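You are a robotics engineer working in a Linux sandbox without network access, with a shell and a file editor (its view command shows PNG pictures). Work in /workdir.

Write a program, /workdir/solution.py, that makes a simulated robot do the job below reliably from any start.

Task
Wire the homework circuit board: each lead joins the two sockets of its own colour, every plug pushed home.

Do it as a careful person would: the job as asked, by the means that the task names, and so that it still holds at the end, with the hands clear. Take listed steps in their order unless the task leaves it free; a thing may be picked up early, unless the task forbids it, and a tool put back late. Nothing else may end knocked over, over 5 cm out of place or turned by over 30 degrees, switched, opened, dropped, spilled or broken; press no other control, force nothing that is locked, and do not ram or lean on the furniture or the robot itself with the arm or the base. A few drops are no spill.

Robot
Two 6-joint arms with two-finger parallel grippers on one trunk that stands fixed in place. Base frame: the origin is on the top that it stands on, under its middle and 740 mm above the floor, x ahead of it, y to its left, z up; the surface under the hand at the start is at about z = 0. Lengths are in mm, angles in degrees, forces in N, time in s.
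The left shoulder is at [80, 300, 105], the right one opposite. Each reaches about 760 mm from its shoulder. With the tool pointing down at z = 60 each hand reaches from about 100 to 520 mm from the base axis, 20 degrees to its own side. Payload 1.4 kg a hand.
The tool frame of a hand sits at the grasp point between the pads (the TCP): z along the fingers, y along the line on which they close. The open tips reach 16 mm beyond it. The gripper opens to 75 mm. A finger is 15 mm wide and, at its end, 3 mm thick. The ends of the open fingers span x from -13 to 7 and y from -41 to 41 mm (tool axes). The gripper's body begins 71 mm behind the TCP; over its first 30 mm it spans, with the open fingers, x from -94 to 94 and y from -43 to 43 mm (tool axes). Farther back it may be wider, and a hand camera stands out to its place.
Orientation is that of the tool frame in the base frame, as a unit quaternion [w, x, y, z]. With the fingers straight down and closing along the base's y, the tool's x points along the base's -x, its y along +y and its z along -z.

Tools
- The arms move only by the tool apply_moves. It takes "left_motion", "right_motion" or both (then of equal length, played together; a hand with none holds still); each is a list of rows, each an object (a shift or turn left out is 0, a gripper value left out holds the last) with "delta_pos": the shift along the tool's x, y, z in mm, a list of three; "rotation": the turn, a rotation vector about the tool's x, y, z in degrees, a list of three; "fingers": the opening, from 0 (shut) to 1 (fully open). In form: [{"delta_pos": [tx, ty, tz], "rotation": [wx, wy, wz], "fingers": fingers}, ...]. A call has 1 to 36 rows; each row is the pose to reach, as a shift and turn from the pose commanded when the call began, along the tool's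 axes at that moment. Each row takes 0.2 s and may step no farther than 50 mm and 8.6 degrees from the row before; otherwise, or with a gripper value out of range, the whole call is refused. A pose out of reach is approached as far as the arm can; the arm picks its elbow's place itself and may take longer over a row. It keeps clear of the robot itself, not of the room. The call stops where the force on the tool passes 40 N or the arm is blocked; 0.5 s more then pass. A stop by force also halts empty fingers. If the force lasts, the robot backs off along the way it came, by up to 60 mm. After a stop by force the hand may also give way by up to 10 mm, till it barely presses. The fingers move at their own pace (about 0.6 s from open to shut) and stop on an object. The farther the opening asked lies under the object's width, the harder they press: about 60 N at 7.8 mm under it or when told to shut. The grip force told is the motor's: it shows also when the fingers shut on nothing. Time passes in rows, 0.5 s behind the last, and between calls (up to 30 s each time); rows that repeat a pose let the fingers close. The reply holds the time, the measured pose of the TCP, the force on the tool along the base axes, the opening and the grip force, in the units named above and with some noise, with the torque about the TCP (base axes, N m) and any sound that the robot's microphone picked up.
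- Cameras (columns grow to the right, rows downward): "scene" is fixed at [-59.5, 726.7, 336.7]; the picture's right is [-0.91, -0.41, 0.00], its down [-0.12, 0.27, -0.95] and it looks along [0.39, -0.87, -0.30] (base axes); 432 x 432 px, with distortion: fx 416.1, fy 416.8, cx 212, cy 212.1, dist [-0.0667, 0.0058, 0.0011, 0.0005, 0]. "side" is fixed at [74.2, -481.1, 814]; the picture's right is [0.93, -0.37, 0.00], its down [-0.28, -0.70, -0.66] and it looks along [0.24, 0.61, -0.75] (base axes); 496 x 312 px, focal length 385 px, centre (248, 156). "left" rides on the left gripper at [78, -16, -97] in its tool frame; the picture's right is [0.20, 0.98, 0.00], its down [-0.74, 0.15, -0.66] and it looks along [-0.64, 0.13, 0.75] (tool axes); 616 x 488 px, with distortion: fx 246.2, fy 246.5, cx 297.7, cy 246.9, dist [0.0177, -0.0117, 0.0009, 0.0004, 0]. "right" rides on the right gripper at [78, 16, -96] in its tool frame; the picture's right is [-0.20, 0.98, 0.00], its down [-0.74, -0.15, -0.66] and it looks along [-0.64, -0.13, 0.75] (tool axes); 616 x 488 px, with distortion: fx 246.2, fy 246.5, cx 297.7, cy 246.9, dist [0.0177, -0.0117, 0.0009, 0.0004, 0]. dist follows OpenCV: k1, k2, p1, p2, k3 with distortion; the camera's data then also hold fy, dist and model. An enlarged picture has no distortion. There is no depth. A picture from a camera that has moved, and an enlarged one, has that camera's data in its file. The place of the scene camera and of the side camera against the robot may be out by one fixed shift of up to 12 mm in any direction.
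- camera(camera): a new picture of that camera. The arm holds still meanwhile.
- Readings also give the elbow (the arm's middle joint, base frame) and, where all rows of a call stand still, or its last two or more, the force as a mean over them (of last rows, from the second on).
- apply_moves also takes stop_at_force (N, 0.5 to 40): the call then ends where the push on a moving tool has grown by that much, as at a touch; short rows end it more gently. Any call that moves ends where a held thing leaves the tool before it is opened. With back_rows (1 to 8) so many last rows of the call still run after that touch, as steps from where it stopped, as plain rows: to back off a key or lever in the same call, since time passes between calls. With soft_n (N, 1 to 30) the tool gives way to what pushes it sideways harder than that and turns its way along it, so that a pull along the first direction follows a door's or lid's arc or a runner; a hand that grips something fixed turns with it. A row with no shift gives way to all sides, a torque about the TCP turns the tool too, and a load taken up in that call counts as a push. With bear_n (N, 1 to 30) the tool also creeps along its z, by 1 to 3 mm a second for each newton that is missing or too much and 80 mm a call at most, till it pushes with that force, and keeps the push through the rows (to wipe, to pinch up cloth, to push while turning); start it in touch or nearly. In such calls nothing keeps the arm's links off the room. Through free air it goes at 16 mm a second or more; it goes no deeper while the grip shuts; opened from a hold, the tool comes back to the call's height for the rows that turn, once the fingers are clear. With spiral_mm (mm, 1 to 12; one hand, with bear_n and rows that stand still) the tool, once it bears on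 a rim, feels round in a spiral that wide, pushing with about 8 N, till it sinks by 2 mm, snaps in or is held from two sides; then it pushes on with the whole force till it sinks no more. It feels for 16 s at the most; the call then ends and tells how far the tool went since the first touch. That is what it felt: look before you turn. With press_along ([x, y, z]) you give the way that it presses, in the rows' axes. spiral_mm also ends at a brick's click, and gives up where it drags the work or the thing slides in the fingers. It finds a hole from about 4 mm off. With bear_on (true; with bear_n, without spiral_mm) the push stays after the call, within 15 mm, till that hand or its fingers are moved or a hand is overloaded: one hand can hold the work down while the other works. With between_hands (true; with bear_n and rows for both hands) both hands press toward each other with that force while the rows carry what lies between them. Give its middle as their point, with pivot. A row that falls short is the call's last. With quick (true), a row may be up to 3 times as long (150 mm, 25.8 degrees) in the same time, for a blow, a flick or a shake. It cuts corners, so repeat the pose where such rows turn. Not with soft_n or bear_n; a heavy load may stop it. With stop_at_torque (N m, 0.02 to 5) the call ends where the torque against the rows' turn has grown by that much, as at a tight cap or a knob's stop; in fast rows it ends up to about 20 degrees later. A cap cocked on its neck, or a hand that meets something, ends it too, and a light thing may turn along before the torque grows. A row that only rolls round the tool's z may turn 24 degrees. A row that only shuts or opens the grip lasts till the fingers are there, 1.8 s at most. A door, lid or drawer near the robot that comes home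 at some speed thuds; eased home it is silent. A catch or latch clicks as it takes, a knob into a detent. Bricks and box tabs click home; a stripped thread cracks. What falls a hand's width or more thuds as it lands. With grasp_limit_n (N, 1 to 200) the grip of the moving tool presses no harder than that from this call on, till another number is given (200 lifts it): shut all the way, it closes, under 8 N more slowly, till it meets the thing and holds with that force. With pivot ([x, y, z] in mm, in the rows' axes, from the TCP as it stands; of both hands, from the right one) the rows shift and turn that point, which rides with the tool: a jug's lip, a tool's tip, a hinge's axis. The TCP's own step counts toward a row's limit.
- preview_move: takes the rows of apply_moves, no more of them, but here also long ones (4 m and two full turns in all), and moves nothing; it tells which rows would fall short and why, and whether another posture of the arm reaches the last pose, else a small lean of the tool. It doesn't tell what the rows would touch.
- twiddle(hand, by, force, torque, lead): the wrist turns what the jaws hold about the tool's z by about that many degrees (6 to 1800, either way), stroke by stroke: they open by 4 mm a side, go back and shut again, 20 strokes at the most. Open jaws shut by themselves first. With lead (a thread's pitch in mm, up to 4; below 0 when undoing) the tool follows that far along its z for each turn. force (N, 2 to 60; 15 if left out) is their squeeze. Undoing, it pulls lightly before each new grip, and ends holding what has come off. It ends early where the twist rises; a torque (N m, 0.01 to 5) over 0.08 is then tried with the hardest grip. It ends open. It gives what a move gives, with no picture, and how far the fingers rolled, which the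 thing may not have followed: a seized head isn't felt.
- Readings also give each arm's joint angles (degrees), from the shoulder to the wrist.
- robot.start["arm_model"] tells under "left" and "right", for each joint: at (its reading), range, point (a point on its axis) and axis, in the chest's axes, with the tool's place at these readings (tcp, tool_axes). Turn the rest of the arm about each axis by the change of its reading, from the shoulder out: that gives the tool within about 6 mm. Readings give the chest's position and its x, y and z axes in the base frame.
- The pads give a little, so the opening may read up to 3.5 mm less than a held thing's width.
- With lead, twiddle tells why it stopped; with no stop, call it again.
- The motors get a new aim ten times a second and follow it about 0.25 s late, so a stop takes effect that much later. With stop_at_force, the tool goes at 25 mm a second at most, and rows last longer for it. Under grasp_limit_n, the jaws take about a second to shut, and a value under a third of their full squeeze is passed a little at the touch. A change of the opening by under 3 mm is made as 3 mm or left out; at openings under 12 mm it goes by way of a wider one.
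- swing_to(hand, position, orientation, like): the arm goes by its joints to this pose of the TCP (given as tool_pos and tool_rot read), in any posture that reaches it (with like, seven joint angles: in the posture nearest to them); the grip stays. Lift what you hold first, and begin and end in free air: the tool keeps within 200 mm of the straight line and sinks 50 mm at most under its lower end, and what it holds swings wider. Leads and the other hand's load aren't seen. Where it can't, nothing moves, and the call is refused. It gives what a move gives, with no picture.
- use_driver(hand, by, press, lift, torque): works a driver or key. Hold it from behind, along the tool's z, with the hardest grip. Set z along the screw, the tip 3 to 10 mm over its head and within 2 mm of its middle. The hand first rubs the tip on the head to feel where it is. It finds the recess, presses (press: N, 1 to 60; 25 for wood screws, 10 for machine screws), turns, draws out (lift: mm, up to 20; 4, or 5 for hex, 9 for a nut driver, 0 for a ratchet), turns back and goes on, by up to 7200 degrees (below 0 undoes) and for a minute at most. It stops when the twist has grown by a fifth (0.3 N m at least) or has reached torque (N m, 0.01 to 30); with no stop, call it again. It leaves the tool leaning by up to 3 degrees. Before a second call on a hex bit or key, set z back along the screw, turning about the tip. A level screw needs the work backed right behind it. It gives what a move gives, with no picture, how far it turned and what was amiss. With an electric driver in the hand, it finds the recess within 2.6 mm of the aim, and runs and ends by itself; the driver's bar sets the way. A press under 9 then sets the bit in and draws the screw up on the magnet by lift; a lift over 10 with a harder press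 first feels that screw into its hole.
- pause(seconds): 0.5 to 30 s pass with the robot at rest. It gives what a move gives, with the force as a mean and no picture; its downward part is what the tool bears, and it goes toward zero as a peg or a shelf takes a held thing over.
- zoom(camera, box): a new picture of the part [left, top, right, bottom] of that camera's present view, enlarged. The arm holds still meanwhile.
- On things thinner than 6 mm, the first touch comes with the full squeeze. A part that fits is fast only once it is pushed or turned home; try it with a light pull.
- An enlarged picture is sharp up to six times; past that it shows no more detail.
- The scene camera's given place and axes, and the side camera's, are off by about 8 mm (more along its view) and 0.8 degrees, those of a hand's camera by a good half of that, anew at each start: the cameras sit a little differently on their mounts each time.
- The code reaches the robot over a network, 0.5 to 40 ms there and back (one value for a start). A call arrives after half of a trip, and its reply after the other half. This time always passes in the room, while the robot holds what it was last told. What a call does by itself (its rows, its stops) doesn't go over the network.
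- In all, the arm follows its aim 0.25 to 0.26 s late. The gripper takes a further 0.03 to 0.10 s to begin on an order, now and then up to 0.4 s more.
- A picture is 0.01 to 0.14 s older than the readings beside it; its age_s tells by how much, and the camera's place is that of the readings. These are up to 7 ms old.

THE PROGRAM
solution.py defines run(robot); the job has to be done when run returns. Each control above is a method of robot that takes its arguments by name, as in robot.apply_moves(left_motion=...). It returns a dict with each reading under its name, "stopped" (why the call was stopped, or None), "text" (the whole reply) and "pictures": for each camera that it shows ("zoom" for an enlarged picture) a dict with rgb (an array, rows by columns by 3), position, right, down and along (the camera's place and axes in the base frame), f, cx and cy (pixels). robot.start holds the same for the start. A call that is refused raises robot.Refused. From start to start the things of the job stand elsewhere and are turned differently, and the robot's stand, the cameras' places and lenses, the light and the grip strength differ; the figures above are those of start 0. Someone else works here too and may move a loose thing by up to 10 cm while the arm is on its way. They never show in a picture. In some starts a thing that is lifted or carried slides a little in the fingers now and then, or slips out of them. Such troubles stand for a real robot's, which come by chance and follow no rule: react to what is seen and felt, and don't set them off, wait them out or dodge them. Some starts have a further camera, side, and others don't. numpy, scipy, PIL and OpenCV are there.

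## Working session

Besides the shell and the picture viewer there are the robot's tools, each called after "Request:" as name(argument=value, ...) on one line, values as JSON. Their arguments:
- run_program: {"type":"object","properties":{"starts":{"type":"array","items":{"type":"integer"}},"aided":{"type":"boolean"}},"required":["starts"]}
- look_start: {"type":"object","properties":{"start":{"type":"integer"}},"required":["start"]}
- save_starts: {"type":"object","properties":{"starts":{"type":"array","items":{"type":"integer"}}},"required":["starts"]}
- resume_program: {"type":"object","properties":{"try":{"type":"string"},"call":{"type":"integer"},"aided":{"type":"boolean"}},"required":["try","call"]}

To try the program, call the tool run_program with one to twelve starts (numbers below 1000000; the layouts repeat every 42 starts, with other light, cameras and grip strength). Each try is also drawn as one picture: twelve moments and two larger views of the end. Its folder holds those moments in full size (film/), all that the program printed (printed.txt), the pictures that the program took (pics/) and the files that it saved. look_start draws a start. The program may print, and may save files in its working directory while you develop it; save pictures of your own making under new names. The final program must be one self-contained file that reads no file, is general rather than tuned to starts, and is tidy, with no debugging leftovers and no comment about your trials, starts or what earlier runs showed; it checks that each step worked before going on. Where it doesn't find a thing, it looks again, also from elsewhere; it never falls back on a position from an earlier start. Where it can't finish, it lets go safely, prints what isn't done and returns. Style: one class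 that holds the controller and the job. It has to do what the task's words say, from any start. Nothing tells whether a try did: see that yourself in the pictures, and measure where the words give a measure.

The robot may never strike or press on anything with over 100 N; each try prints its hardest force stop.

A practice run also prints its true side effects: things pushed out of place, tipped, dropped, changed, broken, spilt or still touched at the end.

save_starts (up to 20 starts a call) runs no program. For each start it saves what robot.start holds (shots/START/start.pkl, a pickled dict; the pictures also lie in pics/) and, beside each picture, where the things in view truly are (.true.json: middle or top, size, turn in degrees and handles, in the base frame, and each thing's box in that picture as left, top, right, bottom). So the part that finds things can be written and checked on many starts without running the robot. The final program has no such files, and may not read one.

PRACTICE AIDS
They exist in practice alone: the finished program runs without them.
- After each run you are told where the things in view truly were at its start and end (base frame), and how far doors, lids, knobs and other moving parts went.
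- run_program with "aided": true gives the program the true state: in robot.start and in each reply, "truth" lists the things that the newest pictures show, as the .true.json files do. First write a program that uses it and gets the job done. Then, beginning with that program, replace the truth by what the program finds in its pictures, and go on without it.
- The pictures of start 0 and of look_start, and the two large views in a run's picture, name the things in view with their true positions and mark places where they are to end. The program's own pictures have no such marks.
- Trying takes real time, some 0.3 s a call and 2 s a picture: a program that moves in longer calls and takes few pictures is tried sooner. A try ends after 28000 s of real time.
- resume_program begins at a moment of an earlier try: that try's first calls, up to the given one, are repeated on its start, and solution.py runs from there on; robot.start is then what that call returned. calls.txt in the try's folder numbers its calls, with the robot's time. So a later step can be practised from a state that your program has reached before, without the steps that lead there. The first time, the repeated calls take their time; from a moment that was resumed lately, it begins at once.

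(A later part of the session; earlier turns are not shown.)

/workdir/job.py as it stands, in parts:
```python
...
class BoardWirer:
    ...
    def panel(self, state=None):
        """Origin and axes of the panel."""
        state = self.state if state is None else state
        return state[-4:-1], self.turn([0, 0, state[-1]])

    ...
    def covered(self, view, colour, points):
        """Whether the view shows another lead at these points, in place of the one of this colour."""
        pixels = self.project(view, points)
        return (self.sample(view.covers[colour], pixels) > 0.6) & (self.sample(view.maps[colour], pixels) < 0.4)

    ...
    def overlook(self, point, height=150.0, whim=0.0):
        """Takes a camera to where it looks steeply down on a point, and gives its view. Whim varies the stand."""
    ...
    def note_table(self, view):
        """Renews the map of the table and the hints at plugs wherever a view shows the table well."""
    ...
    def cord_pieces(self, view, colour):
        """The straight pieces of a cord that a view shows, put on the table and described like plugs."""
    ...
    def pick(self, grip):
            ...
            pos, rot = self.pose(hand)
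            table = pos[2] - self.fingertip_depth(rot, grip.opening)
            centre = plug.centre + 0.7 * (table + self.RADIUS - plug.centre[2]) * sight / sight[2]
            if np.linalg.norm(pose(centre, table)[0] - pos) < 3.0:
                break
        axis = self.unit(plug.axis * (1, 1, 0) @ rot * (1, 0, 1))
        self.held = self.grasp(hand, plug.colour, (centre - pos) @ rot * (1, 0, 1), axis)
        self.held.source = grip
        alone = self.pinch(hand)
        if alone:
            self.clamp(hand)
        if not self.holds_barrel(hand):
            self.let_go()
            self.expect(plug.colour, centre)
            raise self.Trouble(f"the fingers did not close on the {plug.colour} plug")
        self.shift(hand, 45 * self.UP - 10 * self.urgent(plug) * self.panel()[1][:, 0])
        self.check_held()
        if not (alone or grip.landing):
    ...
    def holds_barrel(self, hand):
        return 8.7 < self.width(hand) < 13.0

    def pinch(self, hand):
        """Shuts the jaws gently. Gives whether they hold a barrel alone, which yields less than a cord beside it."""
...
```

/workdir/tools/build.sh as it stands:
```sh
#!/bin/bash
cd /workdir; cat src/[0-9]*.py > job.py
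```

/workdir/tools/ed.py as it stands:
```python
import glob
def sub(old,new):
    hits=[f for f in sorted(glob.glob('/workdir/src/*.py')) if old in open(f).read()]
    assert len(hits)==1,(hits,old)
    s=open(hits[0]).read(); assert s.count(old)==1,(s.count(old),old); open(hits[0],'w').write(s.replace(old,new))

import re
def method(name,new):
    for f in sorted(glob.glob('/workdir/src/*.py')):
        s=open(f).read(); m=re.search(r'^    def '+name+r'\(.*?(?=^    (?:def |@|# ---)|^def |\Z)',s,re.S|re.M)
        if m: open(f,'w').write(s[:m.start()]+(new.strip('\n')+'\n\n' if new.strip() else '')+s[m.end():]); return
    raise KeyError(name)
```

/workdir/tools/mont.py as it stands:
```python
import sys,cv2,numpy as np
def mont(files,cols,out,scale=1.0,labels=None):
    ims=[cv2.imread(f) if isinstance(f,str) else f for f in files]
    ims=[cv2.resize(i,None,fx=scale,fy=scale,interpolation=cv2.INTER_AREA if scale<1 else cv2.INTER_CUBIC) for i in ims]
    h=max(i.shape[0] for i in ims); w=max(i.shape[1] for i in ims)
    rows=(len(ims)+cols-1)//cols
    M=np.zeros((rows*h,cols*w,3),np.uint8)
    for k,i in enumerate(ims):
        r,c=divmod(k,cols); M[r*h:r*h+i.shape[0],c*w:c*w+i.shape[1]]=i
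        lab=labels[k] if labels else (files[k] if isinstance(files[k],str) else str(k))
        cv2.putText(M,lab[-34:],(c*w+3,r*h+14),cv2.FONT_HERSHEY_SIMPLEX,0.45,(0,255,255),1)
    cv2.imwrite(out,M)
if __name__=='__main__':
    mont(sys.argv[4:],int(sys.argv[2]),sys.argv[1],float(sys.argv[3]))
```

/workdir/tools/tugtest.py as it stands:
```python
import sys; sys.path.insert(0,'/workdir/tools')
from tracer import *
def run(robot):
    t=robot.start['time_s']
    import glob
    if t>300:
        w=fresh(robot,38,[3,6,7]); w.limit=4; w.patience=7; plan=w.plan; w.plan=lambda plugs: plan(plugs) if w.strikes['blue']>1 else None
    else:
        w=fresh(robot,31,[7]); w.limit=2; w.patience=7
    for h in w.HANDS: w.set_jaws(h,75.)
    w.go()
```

Request:
resume_program(try="044_start38", call=266, aided=true)

```text
start 38: the program ran to its end; ended at 745 s after 246 calls; force stops 0; side effects: none; picture: runs/058_start38/film.png
truly, at the start (base frame, mm): yellow test lead middle [164.0, 59.0, 6.0]; yellow banana plug middle [149.0, 186.0, 6.0], turned 0.0 degrees; yellow banana plug middle [189.0, 186.0, 6.0], turned 0.0 degrees; blue test lead middle [280.0, 116.0, 4.0]; blue banana plug middle [250.0, 241.0, 6.0], turned 3.0 degrees; blue banana plug middle [291.0, 243.0, 6.0], turned 4.0 degrees; red test lead middle [328.0, -242.0, 5.0]; red banana plug middle [211.0, -234.0, 6.0], turned 77.0 degrees; red banana plug middle [221.0, -195.0, 6.0], turned 77.0 degrees; black test lead middle [300.0, 7.0, 4.0]; black banana plug middle [278.0, 124.0, 6.0], turned 4.0 degrees; black banana plug middle [320.0, 127.0, 6.0], turned 5.0 degrees; homework circuit board middle [455.0, 82.0, 62.0], turned -72.0 degrees; yellow fish t-shirt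 middle [426.0, 578.0, 32.0], its own corners (two of the hem, then the upper outer ends) [[408.0, 569.0, 21.0], [429.0, 563.0, 1.0], [445.0, 638.0, 1.0], [450.0, 473.0, 8.0]], the middle of its top edge [488.0, 574.0, 1.0], 19% lying open
truly, at the end (base frame, mm): yellow test lead middle [236.0, 15.0, 17.0]; yellow banana plug middle [147.0, 184.0, 6.0], turned 18.0 degrees; yellow banana plug middle [418.0, 4.0, 45.0], turned -71.0 degrees; blue test lead middle [327.0, -23.0, 19.0]; blue banana plug middle [379.0, 119.0, 6.0], turned 0.0 degrees; blue banana plug middle [431.0, -35.0, 45.0], turned -71.0 degrees; red test lead middle [328.0, -242.0, 5.0]; red banana plug middle [211.0, -234.0, 6.0], turned 77.0 degrees; red banana plug middle [221.0, -195.0, 6.0], turned 77.0 degrees; black test lead middle [320.0, -32.0, 25.0]; black banana plug middle [392.0, 82.0, 45.0], turned -71.0 degrees; black banana plug middle [444.0, -73.0, 45.0], turned -71.0 degrees; homework circuit board middle [456.0, 82.0, 62.0], turned -72.0 degrees; yellow fish t-shirt middle [426.0, 578.0, 32.0], its own corners (two of the hem, then the upper outer ends) [[408.0, 569.0, 21.0], [429.0, 563.0, 1.0], [445.0, 638.0, 1.0], [450.0, 473.0, 8.0]], the middle of its top edge [488.0, 574.0, 1.0], 19% lying open
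no blue plug lay where a hand could take it
something holds the left hand back
something holds the right hand back
something holds the right hand back
something holds the left hand back
something holds the left hand back
seated [3, 5, 6, 7] calls 246 real 681 s
```

Request:
resume_program(try="044_start31", call=146, aided=true)

```text
start 31: the program ran to its end; ended at 661 s after 273 calls; force stops 1, the hardest at 50 N; side effects: none; picture: runs/059_start31/film.png
truly, at the start (base frame, mm): yellow test lead middle [153.0, 99.0, 6.0]; yellow banana plug middle [150.0, 226.0, 6.0], turned -5.0 degrees; yellow banana plug middle [190.0, 222.0, 6.0], turned -6.0 degrees; blue test lead middle [237.0, 86.0, 4.0]; blue banana plug middle [221.0, 212.0, 6.0], turned 0.0 degrees; blue banana plug middle [262.0, 212.0, 6.0], turned 0.0 degrees; red test lead middle [308.0, -141.0, 5.0]; red banana plug middle [217.0, -214.0, 6.0], turned 119.0 degrees; red banana plug middle [197.0, -179.0, 6.0], turned 119.0 degrees; black test lead middle [303.0, 94.0, 4.0]; black banana plug middle [290.0, 212.0, 6.0], turned 0.0 degrees; black banana plug middle [331.0, 212.0, 6.0], turned 0.0 degrees; homework circuit board middle [442.0, 170.0, 62.0], turned -100.0 degrees; yellow fish t-shirt middle [426.0, 628.0, 32.0], its own corners (two of the hem, then the upper outer ends) [[408.0, 619.0, 21.0], [429.0, 613.0, 1.0], [445.0, 688.0, 1.0], [450.0, 523.0, 8.0]], the middle of its top edge [488.0, 624.0, 1.0], 19% lying open
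truly, at the end (base frame, mm): yellow test lead middle [153.0, 99.0, 6.0]; yellow banana plug middle [150.0, 226.0, 6.0], turned -5.0 degrees; yellow banana plug middle [190.0, 222.0, 6.0], turned -6.0 degrees; blue test lead middle [227.0, 89.0, 4.0]; blue banana plug middle [220.0, 212.0, 6.0], turned -1.0 degrees; blue banana plug middle [268.0, 215.0, 6.0], turned -8.0 degrees; red test lead middle [308.0, -141.0, 5.0]; red banana plug middle [217.0, -214.0, 6.0], turned 119.0 degrees; red banana plug middle [197.0, -179.0, 6.0], turned 119.0 degrees; black test lead middle [266.0, 117.0, 34.0]; black banana plug middle [386.0, 200.0, 45.0], turned 80.0 degrees; black banana plug middle [357.0, 39.0, 45.0], turned -100.0 degrees; homework circuit board middle [442.0, 170.0, 62.0], turned -100.0 degrees; yellow fish t-shirt middle [426.0, 628.0, 32.0], its own corners (two of the hem, then the upper outer ends) [[408.0, 619.0, 21.0], [429.0, 613.0, 1.0], [445.0, 688.0, 1.0], [450.0, 523.0, 8.0]], the middle of its top edge [488.0, 624.0, 1.0], 19% lying open
no black plug lay where a hand could take it
no black plug lay where a hand could take it
no black plug lay where a hand could take it
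seated [3, 7] calls 273 real 726 s
```

```bash
cd /workdir; cp runs/job_044.py solution.py; ls runs | tail -5
```

```text
057_start38
058_start38
059_start31
job_018.py
job_044.py
```

```bash
cd /workdir; for r in 058_start38 059_start31; do echo == $r; grep -E "inspect|CORD|beside|shut|TROUBLE|PLAN|pushed|Error|File|glide|STEP" runs/$r/trace.txt | cut -c1-230; done
```

```text
== 058_start38
[0 0s] STEP seated []
[2 413s] STEP seated [3, 6, 7]
[33 459s]   inspect blue [366. 165.] -> [366.  165.8   5.9] 86 score 0.86 sup 0.55 true [362.9 164.    6. ] 88 tilt 90
[33 459s] TROUBLE no blue plug lay where a hand could take it
[33 459s] STEP seated [3, 6, 7]
[36 462s]   inspect blue [365. 165.] -> [365.3 166.1   5.8] 86 score 0.92 sup 0.71 true [362.9 164.    6. ] 88 tilt 90
[40 468s] CORD blue [365. 166.   6.] 37 (366,149,92) (367,127,94) (368,116,89) (367,102,83) (365,91,78) (359,79,57) (349,70,-152) (328,60,-157) (309,52,-157) (300,48,-156)
[40 468s]   beside left [321.  57.  17.] tilt 22.0 cost 0.6 -> [331.  -2.  17.]
[45 478s]   shut 3.1/6 False
[47 482s]   glide left lags [24.] to [323.  52.  18.]
[47 482s] TROUBLE something holds the left hand back
[52 488s]   glide left lags [3. 4.] to [333.  81. 151.]
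[54 490s]   glide left lags [2. 1.] to [263.  97. 243.]
[54 490s] STEP seated [3, 6, 7]
[57 494s]   glide left lags [2. 2. 2.] to [335.  52. 152.]
[59 494s]   inspect blue [323.  51.] -> None true [367.1 154.    6. ] 91 tilt 90
[60 494s]   inspect blue [371. 157.] -> [371.4 156.8   5.9] 89 score 0.81 sup 0.55 true [367.1 154.    6. ] 91 tilt 90
[64 501s]   glide left lags [2. 4.] to [302. 175. 122.]
[65 501s] CORD blue [371. 157.   6.] 18 (372,81,79) (348,54,-156) (306,37,-157) (296,32,-157) (285,27,-153)
[65 501s]   beside right [303.  36.  16.] tilt 2.0 cost 0.2 -> [314. -23.  16.]
[70 507s]   glide left lags [1. 1. 1. 2. 2.] to [268. 401. 190.]
[75 518s]   shut 3.2/6 False
[78 523s]   glide right lags [10. 14.] to [300.  30.  18.]
[78 523s] TROUBLE something holds the right hand back
[83 529s]   glide right lags [3. 2.] to [336.  43. 148.]
[86 532s]   glide right lags [1. 1. 1.] to [267.  19. 243.]
[86 532s] STEP seated [3, 6, 7]
[89 536s]   glide right lags [4. 4. 3.] to [297.  25. 102.]
[91 536s]   inspect blue [299.  27.] -> None true [374.1 134.    6. ] 91 tilt 90
[99 544s]   glide right lags [2. 2. 3. 4. 2. 3. 3. 4.] to [ 272. -402.  187.]
[102 548s]   inspect blue [378. 134.] -> [377.3 134.5   5.9] 90 score 0.81 sup 0.48 true [374.1 134.    6. ] 91 tilt 90
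[106 554s] CORD blue [377. 135.   6.] 34 (379,116,95) (381,95,93) (380,81,85) (377,59,74) (364,43,-152) (348,36,-161) (336,32,-162) (324,28,-163) (310,24,-162)
[106 554s]   beside right [328.  29.  17.] tilt 22.0 cost 2.3 -> [318. -30.  17.]
[112 570s]   shut 3.1/6 False
[114 572s]   glide right lags [20.] to [329.  26.  18.]
[114 572s] TROUBLE something holds the right hand back
[118 577s]   glide right lags [1. 2.] to [335.  44. 149.]
[120 580s]   glide right lags [2. 3.] to [269.  21. 241.]
[120 580s] STEP seated [3, 6, 7]
[122 583s]   glide right lags [4. 6.] to [305.  17. 155.]
[124 583s]   inspect blue [329.  26.] -> None true [378.3 126.    6. ] 94 tilt 90
[125 583s]   inspect blue [382. 126.] -> [382.2 126.8   6. ] 93 score 0.77 sup 0.45 true [378.3 126.    6. ] 94 tilt 90
[133 593s]   glide right lags [3. 4. 3. 3. 3. 4. 4. 4.] to [ 272. -400.  186.]
[137 599s] CORD blue [382. 127.   6.] 18 (383,111,98) (386,88,95) (367,32,-157) (357,28,-161) (343,24,-163)
[137 599s]   beside left [333.  21.  17.] tilt 22.0 cost 1.6 -> [323. -38.  17.]
[142 610s]   shut 3.1/10 False
[144 612s]   glide left lags [31.] to [334.  19.  19.]
[144 612s] TROUBLE something holds the left hand back
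[150 619s]   glide left lags [2. 1.] to [333.  82. 148.]
[153 622s]   glide left lags [2. 1. 1.] to [263.  97. 245.]
[153 622s] STEP seated [3, 6, 7]
[156 626s]   glide left lags [2. 3. 2.] to [346.  21. 149.]
[158 626s]   inspect blue [334.  19.] -> None true [379.1 120.    6. ] 91 tilt 90
[159 626s]   inspect blue [383. 122.] -> [382.9 122.2   5.9] 90 score 0.82 sup 0.52 true [379.1 120.    6. ] 91 tilt 90
[163 634s]   glide left lags [2. 1.] to [312. 141. 150.]
[164 634s] CORD blue [383. 122.   6.] 20 (386,76,93) (373,30,-142) (364,25,-160) (350,21,-163) (336,17,-166)
[164 634s]   beside left [328.  15.  17.] tilt 22.0 cost 0.7 -> [318. -44.  17.]
[168 640s]   glide left lags [3. 2. 3. 3.] to [327.  14.  50.]
[172 645s]   shut 3.2/6 False
[174 648s]   glide left lags [34.] to [327.  15.  19.]
[174 648s] TROUBLE something holds the left hand back
[178 653s]   glide left lags [5. 4.] to [334.  79. 150.]
[181 656s]   glide left lags [2. 3. 2.] to [262.  99. 242.]
[181 656s] STEP seated [3, 6, 7]
[184 660s]   glide left lags [3. 3. 3.] to [191. 182. 153.]
[186 660s]   inspect yellow [152. 182.] -> [152.4 183.1   6. ] 90 score 1.24 sup 1.00 true [149. 182.   6.] 90 tilt 90
[187 660s]   inspect yellow [192. 182.] -> [192.2 183.    6. ] 90 score 1.25 sup 1.00 true [189. 182.   6.] 90 tilt 90
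[188 660s] PLAN yellow [192. 183.] right flip 0.0 skew 0.0 roll 0.0 tilt 35.0 ahead 11.2 open 25.0 cost 0.0 land None
[193 669s]   glide left lags [3. 4. 1. 3. 3.] to [268. 400. 187.]
[196 676s]   inspect yellow [192. 183.] -> [191.6 187.2   6.6] 90 score 1.15 sup 1.00 true [189. 182.   6.] 90 tilt 90
[203 684s]   shut 11.7/7 11.3/18 True
[212 694s]   glide right lags [2. 5. 3. 1. 5.] to [335. -26.  84.]
[235 730s]    pushed True snap True at 13 N grip 51.3
[244 745s]   glide right lags [4. 7.] to [391.  -5. 123.]
== 059_start31
[0 0s] STEP seated []
[2 213s] STEP seated [7]
[41 278s]   inspect black [277. 163.] -> None true [353.1  39.8  45. ] -12 tilt 90
[62 328s] TROUBLE no black plug lay where a hand could take it
[62 328s] STEP seated [7]
[97 401s] CORD black [397. 198.  44.] 14 (336,187,-165) (321,183,-163) (305,177,-158) (293,171,-151)
[97 401s]   beside left [313. 180.  17.] tilt 22.0 cost 0.9 -> [303. 121.  17.]
[102 410s]   shut 3.4/6 False
[104 413s]   glide left lags [3. 3.] to [301. 122.  50.]
[109 418s] TROUBLE no black plug lay where a hand could take it
[111 420s] STEP seated [7]
[113 423s]   glide left lags [2. 1.] to [309. 124. 150.]
[115 423s]   inspect black [311. 124.] -> None true [353.1  39.8  45. ] -11 tilt 90
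[118 428s]   glide left lags [2. 1. 2.] to [291. 286. 151.]
[123 433s]   glide left lags [1. 2. 3. 3.] to [252.  93. 150.]
[126 436s]   glide left lags [3. 2.] to [199. 178. 150.]
[132 442s]   glide left lags [3. 2. 1. 2. 2.] to [271. 401. 188.]
[159 501s] CORD black [397. 197.  44.] 40 (382,181,60) (373,168,56) (366,158,50) (357,149,-136) (348,141,-143) (337,134,-151) (327,130,-157) (321,127,-161) (315,125,-164) (306,123,-168)
[159 501s]   beside right [301. 122.  17.] tilt 22.0 cost 1.0 -> [293.  78.  17.]
[166 517s]   shut 2.7/17 False
[173 525s] TROUBLE no black plug lay where a hand could take it
[173 525s] STEP seated [7]
[183 535s]   glide right lags [1. 2. 2. 1. 2. 0. 1. 1. 2. 2.] to [ 271. -401.  191.]
[186 539s]   inspect black [298.  79.] -> None true [353.1  39.7  45. ] -10 tilt 90
[187 539s]   inspect black [392. 233.] -> None true [393.3 240.3   6. ] -125 tilt 90
[194 550s]   inspect black [391. 232.] -> [391.2 233.7   5.8] 54 score 0.91 sup 0.71 true [393.3 240.3   6. ] -125 tilt 90
[194 550s] PLAN black [391. 234.] left flip 0.0 skew 0.0 roll -20.0 tilt 35.0 ahead 11.2 open 19.0 cost 5.9 land (array([320., 210.,  17.]), 61)
[196 558s]   inspect black [391. 234.] -> [392.6 235.5   6. ] 53 score 0.71 sup 0.55 true [393.3 240.3   6. ] -125 tilt 90
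[207 567s]   shut 11.8/7 11.3/20 True
[212 573s]   glide left lags [3. 3.] to [321. 210.  54.]
[217 578s] STEP seated [7]
[219 582s]   glide left lags [3. 2.] to [323. 218. 152.]
[221 582s]   inspect black [325. 220.] -> [325.4 220.9   5.6] 62 score 1.24 sup 1.00 true [323.1 220.5   6. ] 62 tilt 90
[221 582s] PLAN black [325. 221.] left flip 0.0 skew 0.0 roll 0.0 tilt 30.0 ahead 12.0 open 25.0 cost 0.6 land None
[223 589s]   glide left lags [1. 2.] to [321. 210.  64.]
[224 589s]   inspect black [325. 221.] -> [324.6 220.6   5.7] 63 score 1.15 sup 1.00 true [323.1 220.5   6. ] 62 tilt 90
[231 596s]   shut 11.8/7 11.3/20 True
[237 604s]   glide left lags [3. 3.] to [300. 220.  85.]
[261 643s]    pushed True snap True at 9 N grip 50.8
[271 661s]   glide left lags [3. 4. 3.] to [378. 202. 143.]
```

View /workdir/runs/058_start38/film.png

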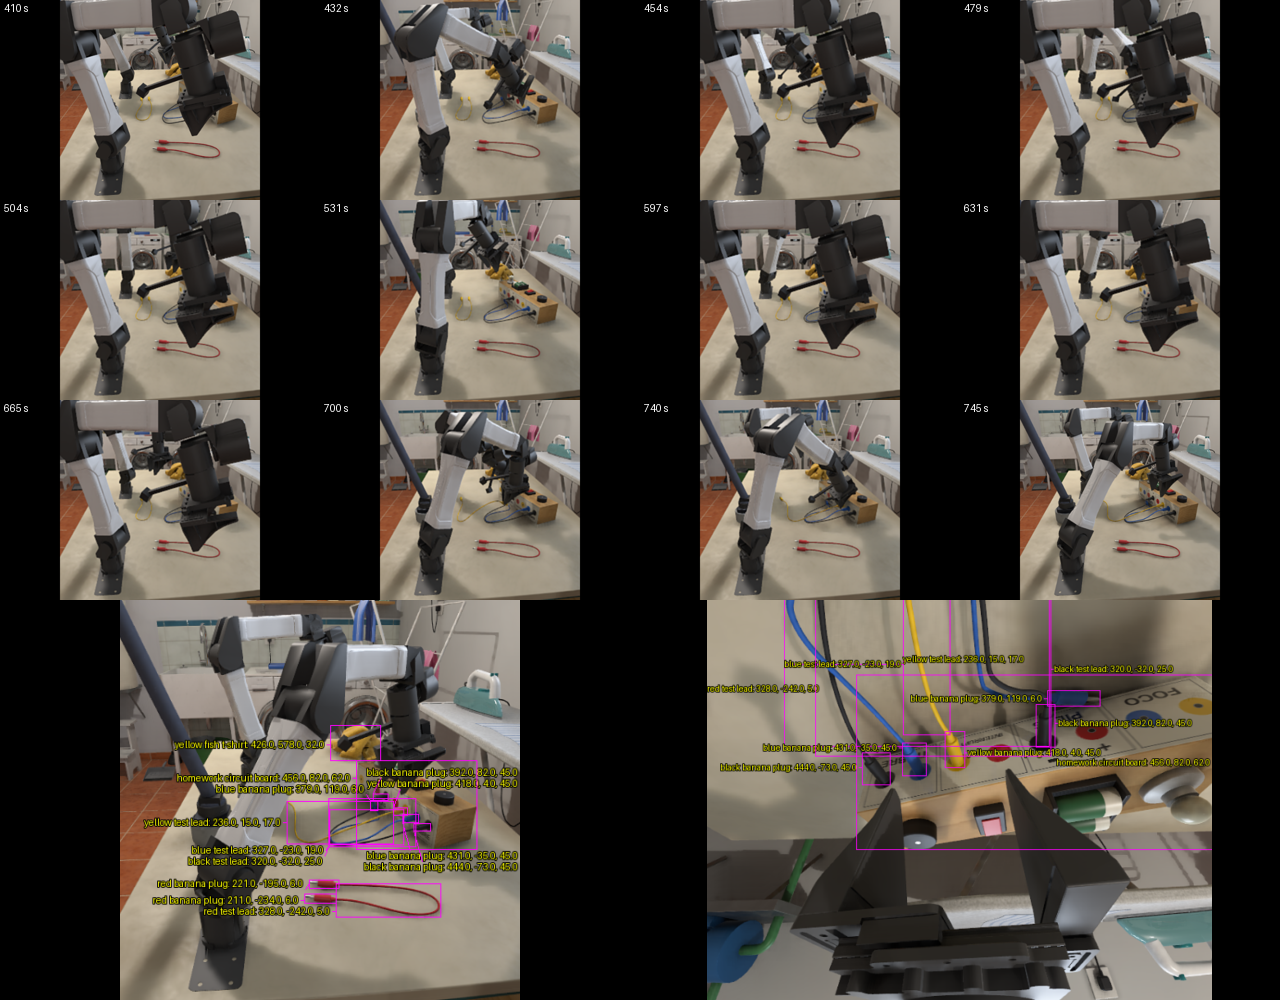

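```bash
cd /workdir; python - <<'EOF'
import sys; sys.path.insert(0,'tools')
from ed import *
method('cord_pieces','''    def cord_pieces(self, view, colour):
        """The straight pieces of a cord with no other lead beside them, put on the table and described like plugs."""
        self.note_table(view)
        level, shown = self.level(view, colour, self.table_grid + 2 * self.UP)
        cells, pieces = self.table_grid[shown & (level > 0.6)], []
        for cell in cells[::max(len(cells) // 400, 4)]:
            near = cells[np.linalg.norm(cells - cell, axis=1) < 14]
            spread, ways = np.linalg.eigh(np.cov(near.T, bias=True))
            across = near.mean(0) + np.outer(np.arange(-15, 16), np.cross(self.UP, ways[:, 2]))
            if spread[1] < 5 and spread[2] > 45 and not self.covered(view, colour, across).any():
                pieces.append(SimpleNamespace(colour=colour, centre=near.mean(0), axis=ways[:, 2], view=view))
        return pieces
''')
EOF
bash tools/build.sh; grep -n "def cord_pieces" -A14 job.py; cp tools/tugtest.py solution.py
```

```text
1140:    def cord_pieces(self, view, colour):
1141-        """The straight pieces of a cord with no other lead beside them, put on the table and described like plugs."""
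1142-        self.note_table(view)
1143-        level, shown = self.level(view, colour, self.table_grid + 2 * self.UP)
1144-        cells, pieces = self.table_grid[shown & (level > 0.6)], []
1145-        for cell in cells[::max(len(cells) // 400, 4)]:
1146-            near = cells[np.linalg.norm(cells - cell, axis=1) < 14]
1147-            spread, ways = np.linalg.eigh(np.cov(near.T, bias=True))
1148-            across = near.mean(0) + np.outer(np.arange(-15, 16), np.cross(self.UP, ways[:, 2]))
1149-            if spread[1] < 5 and spread[2] > 45 and not self.covered(view, colour, across).any():
1150-                pieces.append(SimpleNamespace(colour=colour, centre=near.mean(0), axis=ways[:, 2], view=view))
1151-        return pieces
1152-
1153-    def find_cord(self, colour, point):
1154-        """Pieces of a cord that lie on the table, as two views agree on their places; the nearest to a point first."""
```

Request:
resume_program(try="044_start38", call=266, aided=true)

```text
start 38: the program ran to its end; ended at 671 s after 189 calls; force stops 0; side effects: none; picture: runs/060_start38/film.png
truly, at the start (base frame, mm): yellow test lead middle [164.0, 59.0, 6.0]; yellow banana plug middle [149.0, 186.0, 6.0], turned 0.0 degrees; yellow banana plug middle [189.0, 186.0, 6.0], turned 0.0 degrees; blue test lead middle [280.0, 116.0, 4.0]; blue banana plug middle [250.0, 241.0, 6.0], turned 3.0 degrees; blue banana plug middle [291.0, 243.0, 6.0], turned 4.0 degrees; red test lead middle [328.0, -242.0, 5.0]; red banana plug middle [211.0, -234.0, 6.0], turned 77.0 degrees; red banana plug middle [221.0, -195.0, 6.0], turned 77.0 degrees; black test lead middle [300.0, 7.0, 4.0]; black banana plug middle [278.0, 124.0, 6.0], turned 4.0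 degrees; black banana plug middle [320.0, 127.0, 6.0], turned 5.0 degrees; homework circuit board middle [455.0, 82.0, 62.0], turned -72.0 degrees; yellow fish t-shirt middle [426.0, 578.0, 32.0], its own corners (two of the hem, then the upper outer ends) [[408.0, 569.0, 21.0], [429.0, 563.0, 1.0], [445.0, 638.0, 1.0], [450.0, 473.0, 8.0]], the middle of its top edge [488.0, 574.0, 1.0], 19% lying open
truly, at the end (base frame, mm): yellow test lead middle [237.0, 15.0, 17.0]; yellow banana plug middle [147.0, 184.0, 6.0], turned 18.0 degrees; yellow banana plug middle [418.0, 4.0, 45.0], turned -72.0 degrees; blue test lead middle [325.0, -13.0, 19.0]; blue banana plug middle [371.0, 141.0, 6.0], turned 2.0 degrees; blue banana plug middle [431.0, -35.0, 45.0], turned -71.0 degrees; red test lead middle [328.0, -242.0, 5.0]; red banana plug middle [211.0, -234.0, 6.0], turned 77.0 degrees; red banana plug middle [221.0, -195.0, 6.0], turned 77.0 degrees; black test lead middle [316.0, -30.0, 26.0]; black banana plug middle [392.0, 82.0, 45.0], turned -71.0 degrees; black banana plug middle [444.0, -73.0, 45.0], turned -71.0 degrees; homework circuit board middle [456.0, 82.0, 62.0], turned -72.0 degrees; yellow fish t-shirt middle [426.0, 578.0, 32.0], its own corners (two of the hem, then the upper outer ends) [[408.0, 569.0, 21.0], [429.0, 563.0, 1.0], [445.0, 638.0, 1.0], [450.0, 473.0, 8.0]], the middle of its top edge [488.0, 574.0, 1.0], 19% lying open
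no blue plug lay where a hand could take it
something holds the left hand back
no hand can take the blue cord
no hand can take the blue cord
something holds the right hand back
no hand can take the blue cord
seated [3, 5, 6, 7] calls 189 real 428 s
```

```bash
cd /workdir; cp runs/job_044.py solution.py; r=$(ls -d runs/*_start38 | tail -1); grep -E "inspect|CORD|beside|shut|TROUBLE|PLAN|pushed|Error|File|STEP" $r/trace.txt | cut -c1-200
```

```text
[0 0s] STEP seated []
[2 413s] STEP seated [3, 6, 7]
[33 459s]   inspect blue [365. 165.] -> [365.  166.1   5.9] 86 score 0.86 sup 0.55 true [362.9 164.    6. ] 88 tilt 90
[33 459s] TROUBLE no blue plug lay where a hand could take it
[33 459s] STEP seated [3, 6, 7]
[36 462s]   inspect blue [365. 165.] -> [364.5 165.3   5.8] 87 score 0.92 sup 0.65 true [362.9 164.    6. ] 88 tilt 90
[40 469s] CORD blue [364. 165.   6.] 26 (367,148,91) (367,132,93) (368,120,90) (367,103,84) (364,88,76) (333,62,-156) (320,56,-157)
[40 469s]   beside left [324.  58.  17.] tilt 22.0 cost 1.0 -> [334.  -1.  17.]
[45 479s]   shut 3.1/6 False
[47 482s] TROUBLE something holds the left hand back
[54 491s] STEP seated [3, 6, 7]
[59 494s]   inspect blue [325.  53.] -> None true [367. 154.   6.] 90 tilt 90
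[60 494s]   inspect blue [370. 156.] -> [370.2 156.4   5.9] 88 score 0.83 sup 0.55 true [367. 154.   6.] 90 tilt 90
[65 502s] CORD blue [370. 156.   6.] 14 (372,139,93) (374,112,93) (373,102,86) (371,85,81)
[65 502s] TROUBLE no hand can take the blue cord
[69 509s] STEP seated [3, 6, 7]
[74 513s]   inspect blue [370. 155.] -> [369.5 156.2   5.8] 89 score 0.90 sup 0.68 true [367. 154.   6.] 90 tilt 90
[80 521s] CORD blue [370. 156.   6.] 2 (371,79,79)
[80 521s] TROUBLE no hand can take the blue cord
[84 528s] STEP seated [3, 6, 7]
[89 532s]   inspect blue [370. 155.] -> [369.7 155.5   5.8] 89 score 0.96 sup 0.77 true [367. 154.   6.] 90 tilt 90
[95 540s] CORD blue [370. 156.   6.] 18 (346,55,-156) (331,49,-157) (313,41,-157) (293,32,-154) (280,25,-149)
[95 540s]   beside right [322.  45.  17.] tilt 22.0 cost 1.1 -> [332. -14.  17.]
[105 557s]   shut 3.1/7 False
[107 560s] TROUBLE something holds the right hand back
[114 568s] STEP seated [3, 6, 7]
[125 579s]   inspect blue [323.  34.] -> None true [371.1 137.    6. ] 92 tilt 90
[126 579s]   inspect blue [375. 140.] -> [374.7 139.7   5.9] 90 score 0.84 sup 0.58 true [371.1 137.    6. ] 92 tilt 90
[130 586s] CORD blue [375. 140.   6.] 9 (375,123,98) (378,102,95) (379,82,90)
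[130 586s] TROUBLE no hand can take the blue cord
[130 586s] STEP seated [3, 6, 7]
[133 590s]   inspect yellow [152. 182.] -> [151.9 183.2   6.1] 90 score 1.24 sup 1.00 true [149. 182.   6.] 90 tilt 90
[134 590s]   inspect yellow [191. 182.] -> [191.8 183.    6.1] 90 score 1.25 sup 1.00 true [189. 182.   6.] 90 tilt 90
[135 590s] PLAN yellow [192. 183.] right flip 0.0 skew 0.0 roll 0.0 tilt 35.0 ahead 11.2 open 25.0 cost 0.0 land None
[139 604s]   inspect yellow [192. 183.] -> [193.  187.2   6.5] 90 score 1.15 sup 1.00 true [189. 182.   6.] 90 tilt 90
[146 611s]   shut 11.7/7 11.2/20 True
[178 657s]    pushed True snap True at 13 N grip 50.7
```

```bash
cd /workdir; ls runs/060_start38/pics | head -60 | tr '\n' ' '; sed -n '/\[40 /,/\[54 /p' runs/060_start38/trace.txt | cut -c1-200; cat /tmp/pic.py 2>/dev/null | head -30
```

```text
312_right.json 312_right.png 314_right.json 314_right.png 316_right.json 316_right.png 318_right.json 318_right.png 321_right.json 321_right.png 323_right.json 323_right.png 325_right.json 325_right.png 328_left.json 328_left.png 330_left.json 330_left.png 332_left.json 332_left.png 334_left.json 334_left.png 337_left.json 337_left.png 339_left.json 339_left.png 341_left.json 341_left.png 342_zoom.json 342_zoom.png 344_left.json 344_left.png 345_zoom.json 345_zoom.png 347_left.json 347_left.png 349_left.json 349_left.png 368_left.json 368_left.png 369_zoom.json 369_zoom.png 370_zoom.json 370_zoom.png 372_left.json 372_left.png 375_left.json 375_left.png 384_left.json 384_left.png 385_zoom.json 385_zoom.png 388_left.json 388_left.png 391_left.json 391_left.png 400_left.json 400_left.png 401_zoom.json 401_zoom.png [40 469s] survey left [319. 108. 151.] blue(365,164,86|0.68)
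[40 469s] survey left [294. 181. 149.] yellow(192,183,90|1.22) blue(365,166,87|0.67)
[40 469s] CORD blue [364. 165.   6.] 26 (367,148,91) (367,132,93) (368,120,90) (367,103,84) (364,88,76) (333,62,-156) (320,56,-157)
[40 469s]   beside left [324.  58.  17.] tilt 22.0 cost 1.0 -> [334.  -1.  17.]
[44 476s]   touch left off [-0.5 -0.5  0.8] F [0.0, -1.0, 2.4]
[45 479s]   shut 3.1/6 False
[47 482s]   glide left lags [25.] to [325.  53.  18.]
[47 482s] TROUBLE something holds the left hand back
[52 488s]   glide left lags [2. 3.] to [334.  81. 150.]
[54 491s]   glide left lags [2. 1.] to [264.  98. 243.]
import sys; sys.path.insert(0,'/workdir/tools')
from offline import *; from mont import mont
fs=[];lab=[]
for a in sys.argv[2:]:
    run,ns=a.split(':'); w,recs=replay(run)
    for n in ns.split(','): fs.append(recs[int(n)][1]); lab.append(run+':'+n)
mont(fs,min(len(fs),int(sys.argv[1])),'/workdir/viz/a.png',0.7,lab)
```

```bash
cd /workdir; python tools/mont.py viz/a.png 2 1.0 runs/060_start38/pics/347_left.png runs/060_start38/pics/349_left.png
```

```text
(no output)
```

View /workdir/viz/a.png

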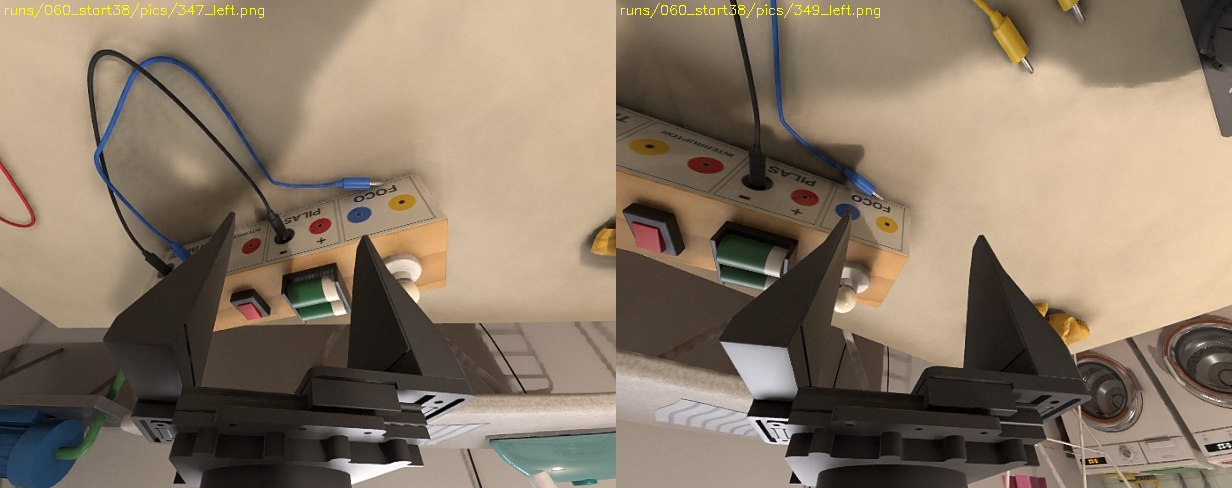

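```bash
cd /workdir; python - <<'EOF'
import sys; sys.path.insert(0,'tools')
from ed import *
method('find_cord','''    def overhung(self, point):
        """Whether the cord of a plug in a socket may hang over a point of the table."""
        origin, axes = self.panel()
        ahead, along, _ = (point - origin) @ axes
        return ahead > -130 and any(abs(along - self.SOCKETS[index, 1]) < 20 for index in self.seated)

    def find_cord(self, colour, point):
        """Free pieces of a cord on the table, as two views agree on their places; the nearest to a point first."""
        views = [self.overlook(point + self.panel()[1] @ (-60, aside, 0), whim=1.0) for aside in (-40, 40)]
        first, second = (self.cord_pieces(view, colour) if view else [] for view in views)
        pieces = [piece for piece in second if not self.overhung(piece.centre)
                  and any(np.linalg.norm(piece.centre - seen.centre) < 6 for seen in first)]
        return sorted(pieces, key=lambda piece: np.linalg.norm(piece.centre - point))
''')
EOF
bash tools/build.sh; grep -n "def overhung" -A14 job.py; cp tools/tugtest.py solution.py
```

```text
1153:    def overhung(self, point):
1154-        """Whether the cord of a plug in a socket may hang over a point of the table."""
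1155-        origin, axes = self.panel()
1156-        ahead, along, _ = (point - origin) @ axes
1157-        return ahead > -130 and any(abs(along - self.SOCKETS[index, 1]) < 20 for index in self.seated)
1158-
1159-    def find_cord(self, colour, point):
1160-        """Free pieces of a cord on the table, as two views agree on their places; the nearest to a point first."""
1161-        views = [self.overlook(point + self.panel()[1] @ (-60, aside, 0), whim=1.0) for aside in (-40, 40)]
1162-        first, second = (self.cord_pieces(view, colour) if view else [] for view in views)
1163-        pieces = [piece for piece in second if not self.overhung(piece.centre)
1164-                  and any(np.linalg.norm(piece.centre - seen.centre) < 6 for seen in first)]
1165-        return sorted(pieces, key=lambda piece: np.linalg.norm(piece.centre - point))
1166-
1167-    def urgent(self, plug):
```

Request:
resume_program(try="044_start38", call=266, aided=true)

```text
start 38: the program ran to its end; ended at 699 s after 219 calls; force stops 0; side effects: none; picture: runs/061_start38/film.png
truly, at the start (base frame, mm): yellow test lead middle [164.0, 59.0, 6.0]; yellow banana plug middle [149.0, 186.0, 6.0], turned 0.0 degrees; yellow banana plug middle [189.0, 186.0, 6.0], turned 0.0 degrees; blue test lead middle [280.0, 116.0, 4.0]; blue banana plug middle [250.0, 241.0, 6.0], turned 3.0 degrees; blue banana plug middle [291.0, 243.0, 6.0], turned 4.0 degrees; red test lead middle [328.0, -242.0, 5.0]; red banana plug middle [211.0, -234.0, 6.0], turned 77.0 degrees; red banana plug middle [221.0, -195.0, 6.0], turned 77.0 degrees; black test lead middle [300.0, 7.0, 4.0]; black banana plug middle [278.0, 124.0, 6.0], turned 4.0 degrees; black banana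 plug middle [320.0, 127.0, 6.0], turned 5.0 degrees; homework circuit board middle [455.0, 82.0, 62.0], turned -72.0 degrees; yellow fish t-shirt middle [426.0, 578.0, 32.0], its own corners (two of the hem, then the upper outer ends) [[408.0, 569.0, 21.0], [429.0, 563.0, 1.0], [445.0, 638.0, 1.0], [450.0, 473.0, 8.0]], the middle of its top edge [488.0, 574.0, 1.0], 19% lying open
truly, at the end (base frame, mm): yellow test lead middle [236.0, 15.0, 17.0]; yellow banana plug middle [147.0, 184.0, 6.0], turned 17.0 degrees; yellow banana plug middle [418.0, 4.0, 45.0], turned -71.0 degrees; blue test lead middle [293.0, -52.0, 19.0]; blue banana plug middle [276.0, 97.0, 6.0], turned 13.0 degrees; blue banana plug middle [431.0, -34.0, 45.0], turned -72.0 degrees; red test lead middle [328.0, -242.0, 5.0]; red banana plug middle [211.0, -234.0, 6.0], turned 77.0 degrees; red banana plug middle [221.0, -195.0, 6.0], turned 77.0 degrees; black test lead middle [317.0, -40.0, 24.0]; black banana plug middle [392.0, 82.0, 45.0], turned -71.0 degrees; black banana plug middle [444.0, -73.0, 45.0], turned -71.0 degrees; homework circuit board middle [456.0, 82.0, 62.0], turned -72.0 degrees; yellow fish t-shirt middle [426.0, 578.0, 32.0], its own corners (two of the hem, then the upper outer ends) [[408.0, 569.0, 21.0], [429.0, 563.0, 1.0], [445.0, 638.0, 1.0], [450.0, 473.0, 8.0]], the middle of its top edge [488.0, 574.0, 1.0], 19% lying open
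no blue plug lay where a hand could take it
no hand can take the blue cord
no blue plug lay where a hand could take it
the fingers did not close on the blue cord
no blue plug lay where a hand could take it
no blue plug lay where a hand could take it
seated [3, 5, 6, 7] calls 219 real 505 s
```

```bash
cd /workdir; cp runs/job_044.py solution.py; r=$(ls -d runs/*_start38 | tail -1); grep -E "inspect|CORD|beside|shut|TROUBLE|PLAN|pushed|Error|File|STEP" $r/trace.txt | cut -c1-200
```

```text
[0 0s] STEP seated []
[2 413s] STEP seated [3, 6, 7]
[33 459s]   inspect blue [366. 165.] -> [365.5 165.6   5.9] 86 score 0.86 sup 0.55 true [362.9 164.    6. ] 88 tilt 90
[33 459s] TROUBLE no blue plug lay where a hand could take it
[33 459s] STEP seated [3, 6, 7]
[36 462s]   inspect blue [365. 165.] -> [364.8 165.5   5.8] 86 score 0.92 sup 0.71 true [362.9 164.    6. ] 88 tilt 90
[40 469s] CORD blue [365. 166.   6.] 5 (367,141,94) (366,98,81)
[40 469s] TROUBLE no hand can take the blue cord
[40 469s] STEP seated [3, 6, 7]
[43 472s]   inspect blue [365. 165.] -> [364.8 164.7   5.8] 86 score 0.90 sup 0.61 true [362.9 164.    6. ] 88 tilt 90
[43 472s] PLAN blue [365. 165.] right flip 0.0 skew 0.0 roll -20.0 tilt 44.0 ahead 11.2 open 19.0 cost 7.1 land (array([288., 174.,  16.]), 79)
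[47 485s]   inspect blue [365. 165.] -> None true [362.9 164.    6. ] 88 tilt 90
[54 492s]   shut 11.7/6 11.3/18 True
[65 504s] STEP seated [3, 6, 7]
[80 518s]   inspect blue [291. 193.] -> [291.3 193.5   5.6] 98 score 1.28 sup 1.00 true [289.6 193.    6. ] 99 tilt 90
[80 518s] TROUBLE no blue plug lay where a hand could take it
[81 520s] STEP seated [3, 6, 7]
[84 522s]   inspect blue [292. 193.] -> [291.5 194.    5.7] 98 score 1.29 sup 1.00 true [289.6 193.    6. ] 99 tilt 90
[88 527s] CORD blue [292. 194.   6.] 35 (297,174,105) (305,147,104) (301,90,49) (270,56,49) (260,44,51) (249,29,56) (241,14,68) (238,-3,93) (239,-12,107)
[88 527s]   beside left [297. 174.  16.] tilt 2.0 cost 0.5 -> [267. 122.  16.]
[93 539s]   shut 6.3/9 False
[95 541s] TROUBLE the fingers did not close on the blue cord
[96 542s] STEP seated [3, 6, 7]
[100 546s]   inspect blue [290. 196.] -> [290.8 196.6   5.6] 102 score 1.30 sup 1.00 true [287.9 195.1   6. ] 103 tilt 90
[100 546s] PLAN blue [291. 197.] left flip 180.0 skew 0.0 roll 0.0 tilt 12.0 ahead 7.5 open 25.0 cost 2.2 land (array([254., 157.,  17.]), 100)
[103 554s]   inspect blue [291. 197.] -> [290.  195.4   5.6] 102 score 1.22 sup 0.90 true [287.9 195.1   6. ] 103 tilt 90
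[110 561s]   shut 11.8/8 11.4/19 True
[119 572s] STEP seated [3, 6, 7]
[123 577s]   inspect blue [259. 151.] -> [258.6 152.3   5.6] 107 score 1.26 sup 1.00 true [256.2 151.2   6. ] 107 tilt 90
[123 577s] TROUBLE no blue plug lay where a hand could take it
[123 577s] STEP seated [3, 6, 7]
[126 580s]   inspect blue [259. 151.] -> [258.9 152.1   5.7] 107 score 1.25 sup 1.00 true [256.2 151.2   6. ] 107 tilt 90
[132 586s] CORD blue [259. 152.   6.] 24 (265,31,49) (239,-2,56) (230,-18,65) (225,-35,86) (226,-43,104) (233,-57,132)
[132 586s]   beside left [263.  28.  16.] tilt 2.0 cost 0.4 -> [273. -31.  16.]
[140 598s]   shut 3.2/6 False
[147 606s] TROUBLE no blue plug lay where a hand could take it
[148 607s] STEP seated [3, 6, 7]
[155 612s]   inspect yellow [192. 182.] -> [193.3 182.8   6. ] 90 score 1.25 sup 1.00 true [189. 182.   6.] 90 tilt 90
[156 612s]   inspect yellow [153. 182.] -> [153.5 183.    6. ] 90 score 1.27 sup 1.00 true [149. 182.   6.] 90 tilt 90
[157 612s] PLAN yellow [193. 183.] right flip 0.0 skew 0.0 roll 0.0 tilt 35.0 ahead 11.2 open 25.0 cost 0.0 land None
[165 628s]   inspect yellow [193. 183.] -> [191.4 187.5   6.6] 90 score 1.15 sup 1.00 true [189. 182.   6.] 90 tilt 90
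[176 638s]   shut 11.7/7 11.3/19 True
[208 684s]    pushed True snap True at 13 N grip 50.9
```

```bash
cd /workdir; python - <<'EOF'
import sys; sys.path.insert(0,'tools')
from ed import *
sub('''        alone = self.pinch(hand)
''','''        # After many setbacks a doubtful grip is worth a try.
        alone = self.pinch(hand) or self.setbacks[plug.colour] > 6 and self.holds_barrel(hand)
''')
EOF
bash tools/build.sh; cp job.py solution.py; cp job.py runs/job_062.py; python -c "import solution"; awk 'length>120' solution.py | wc -l
```

```text
0
```

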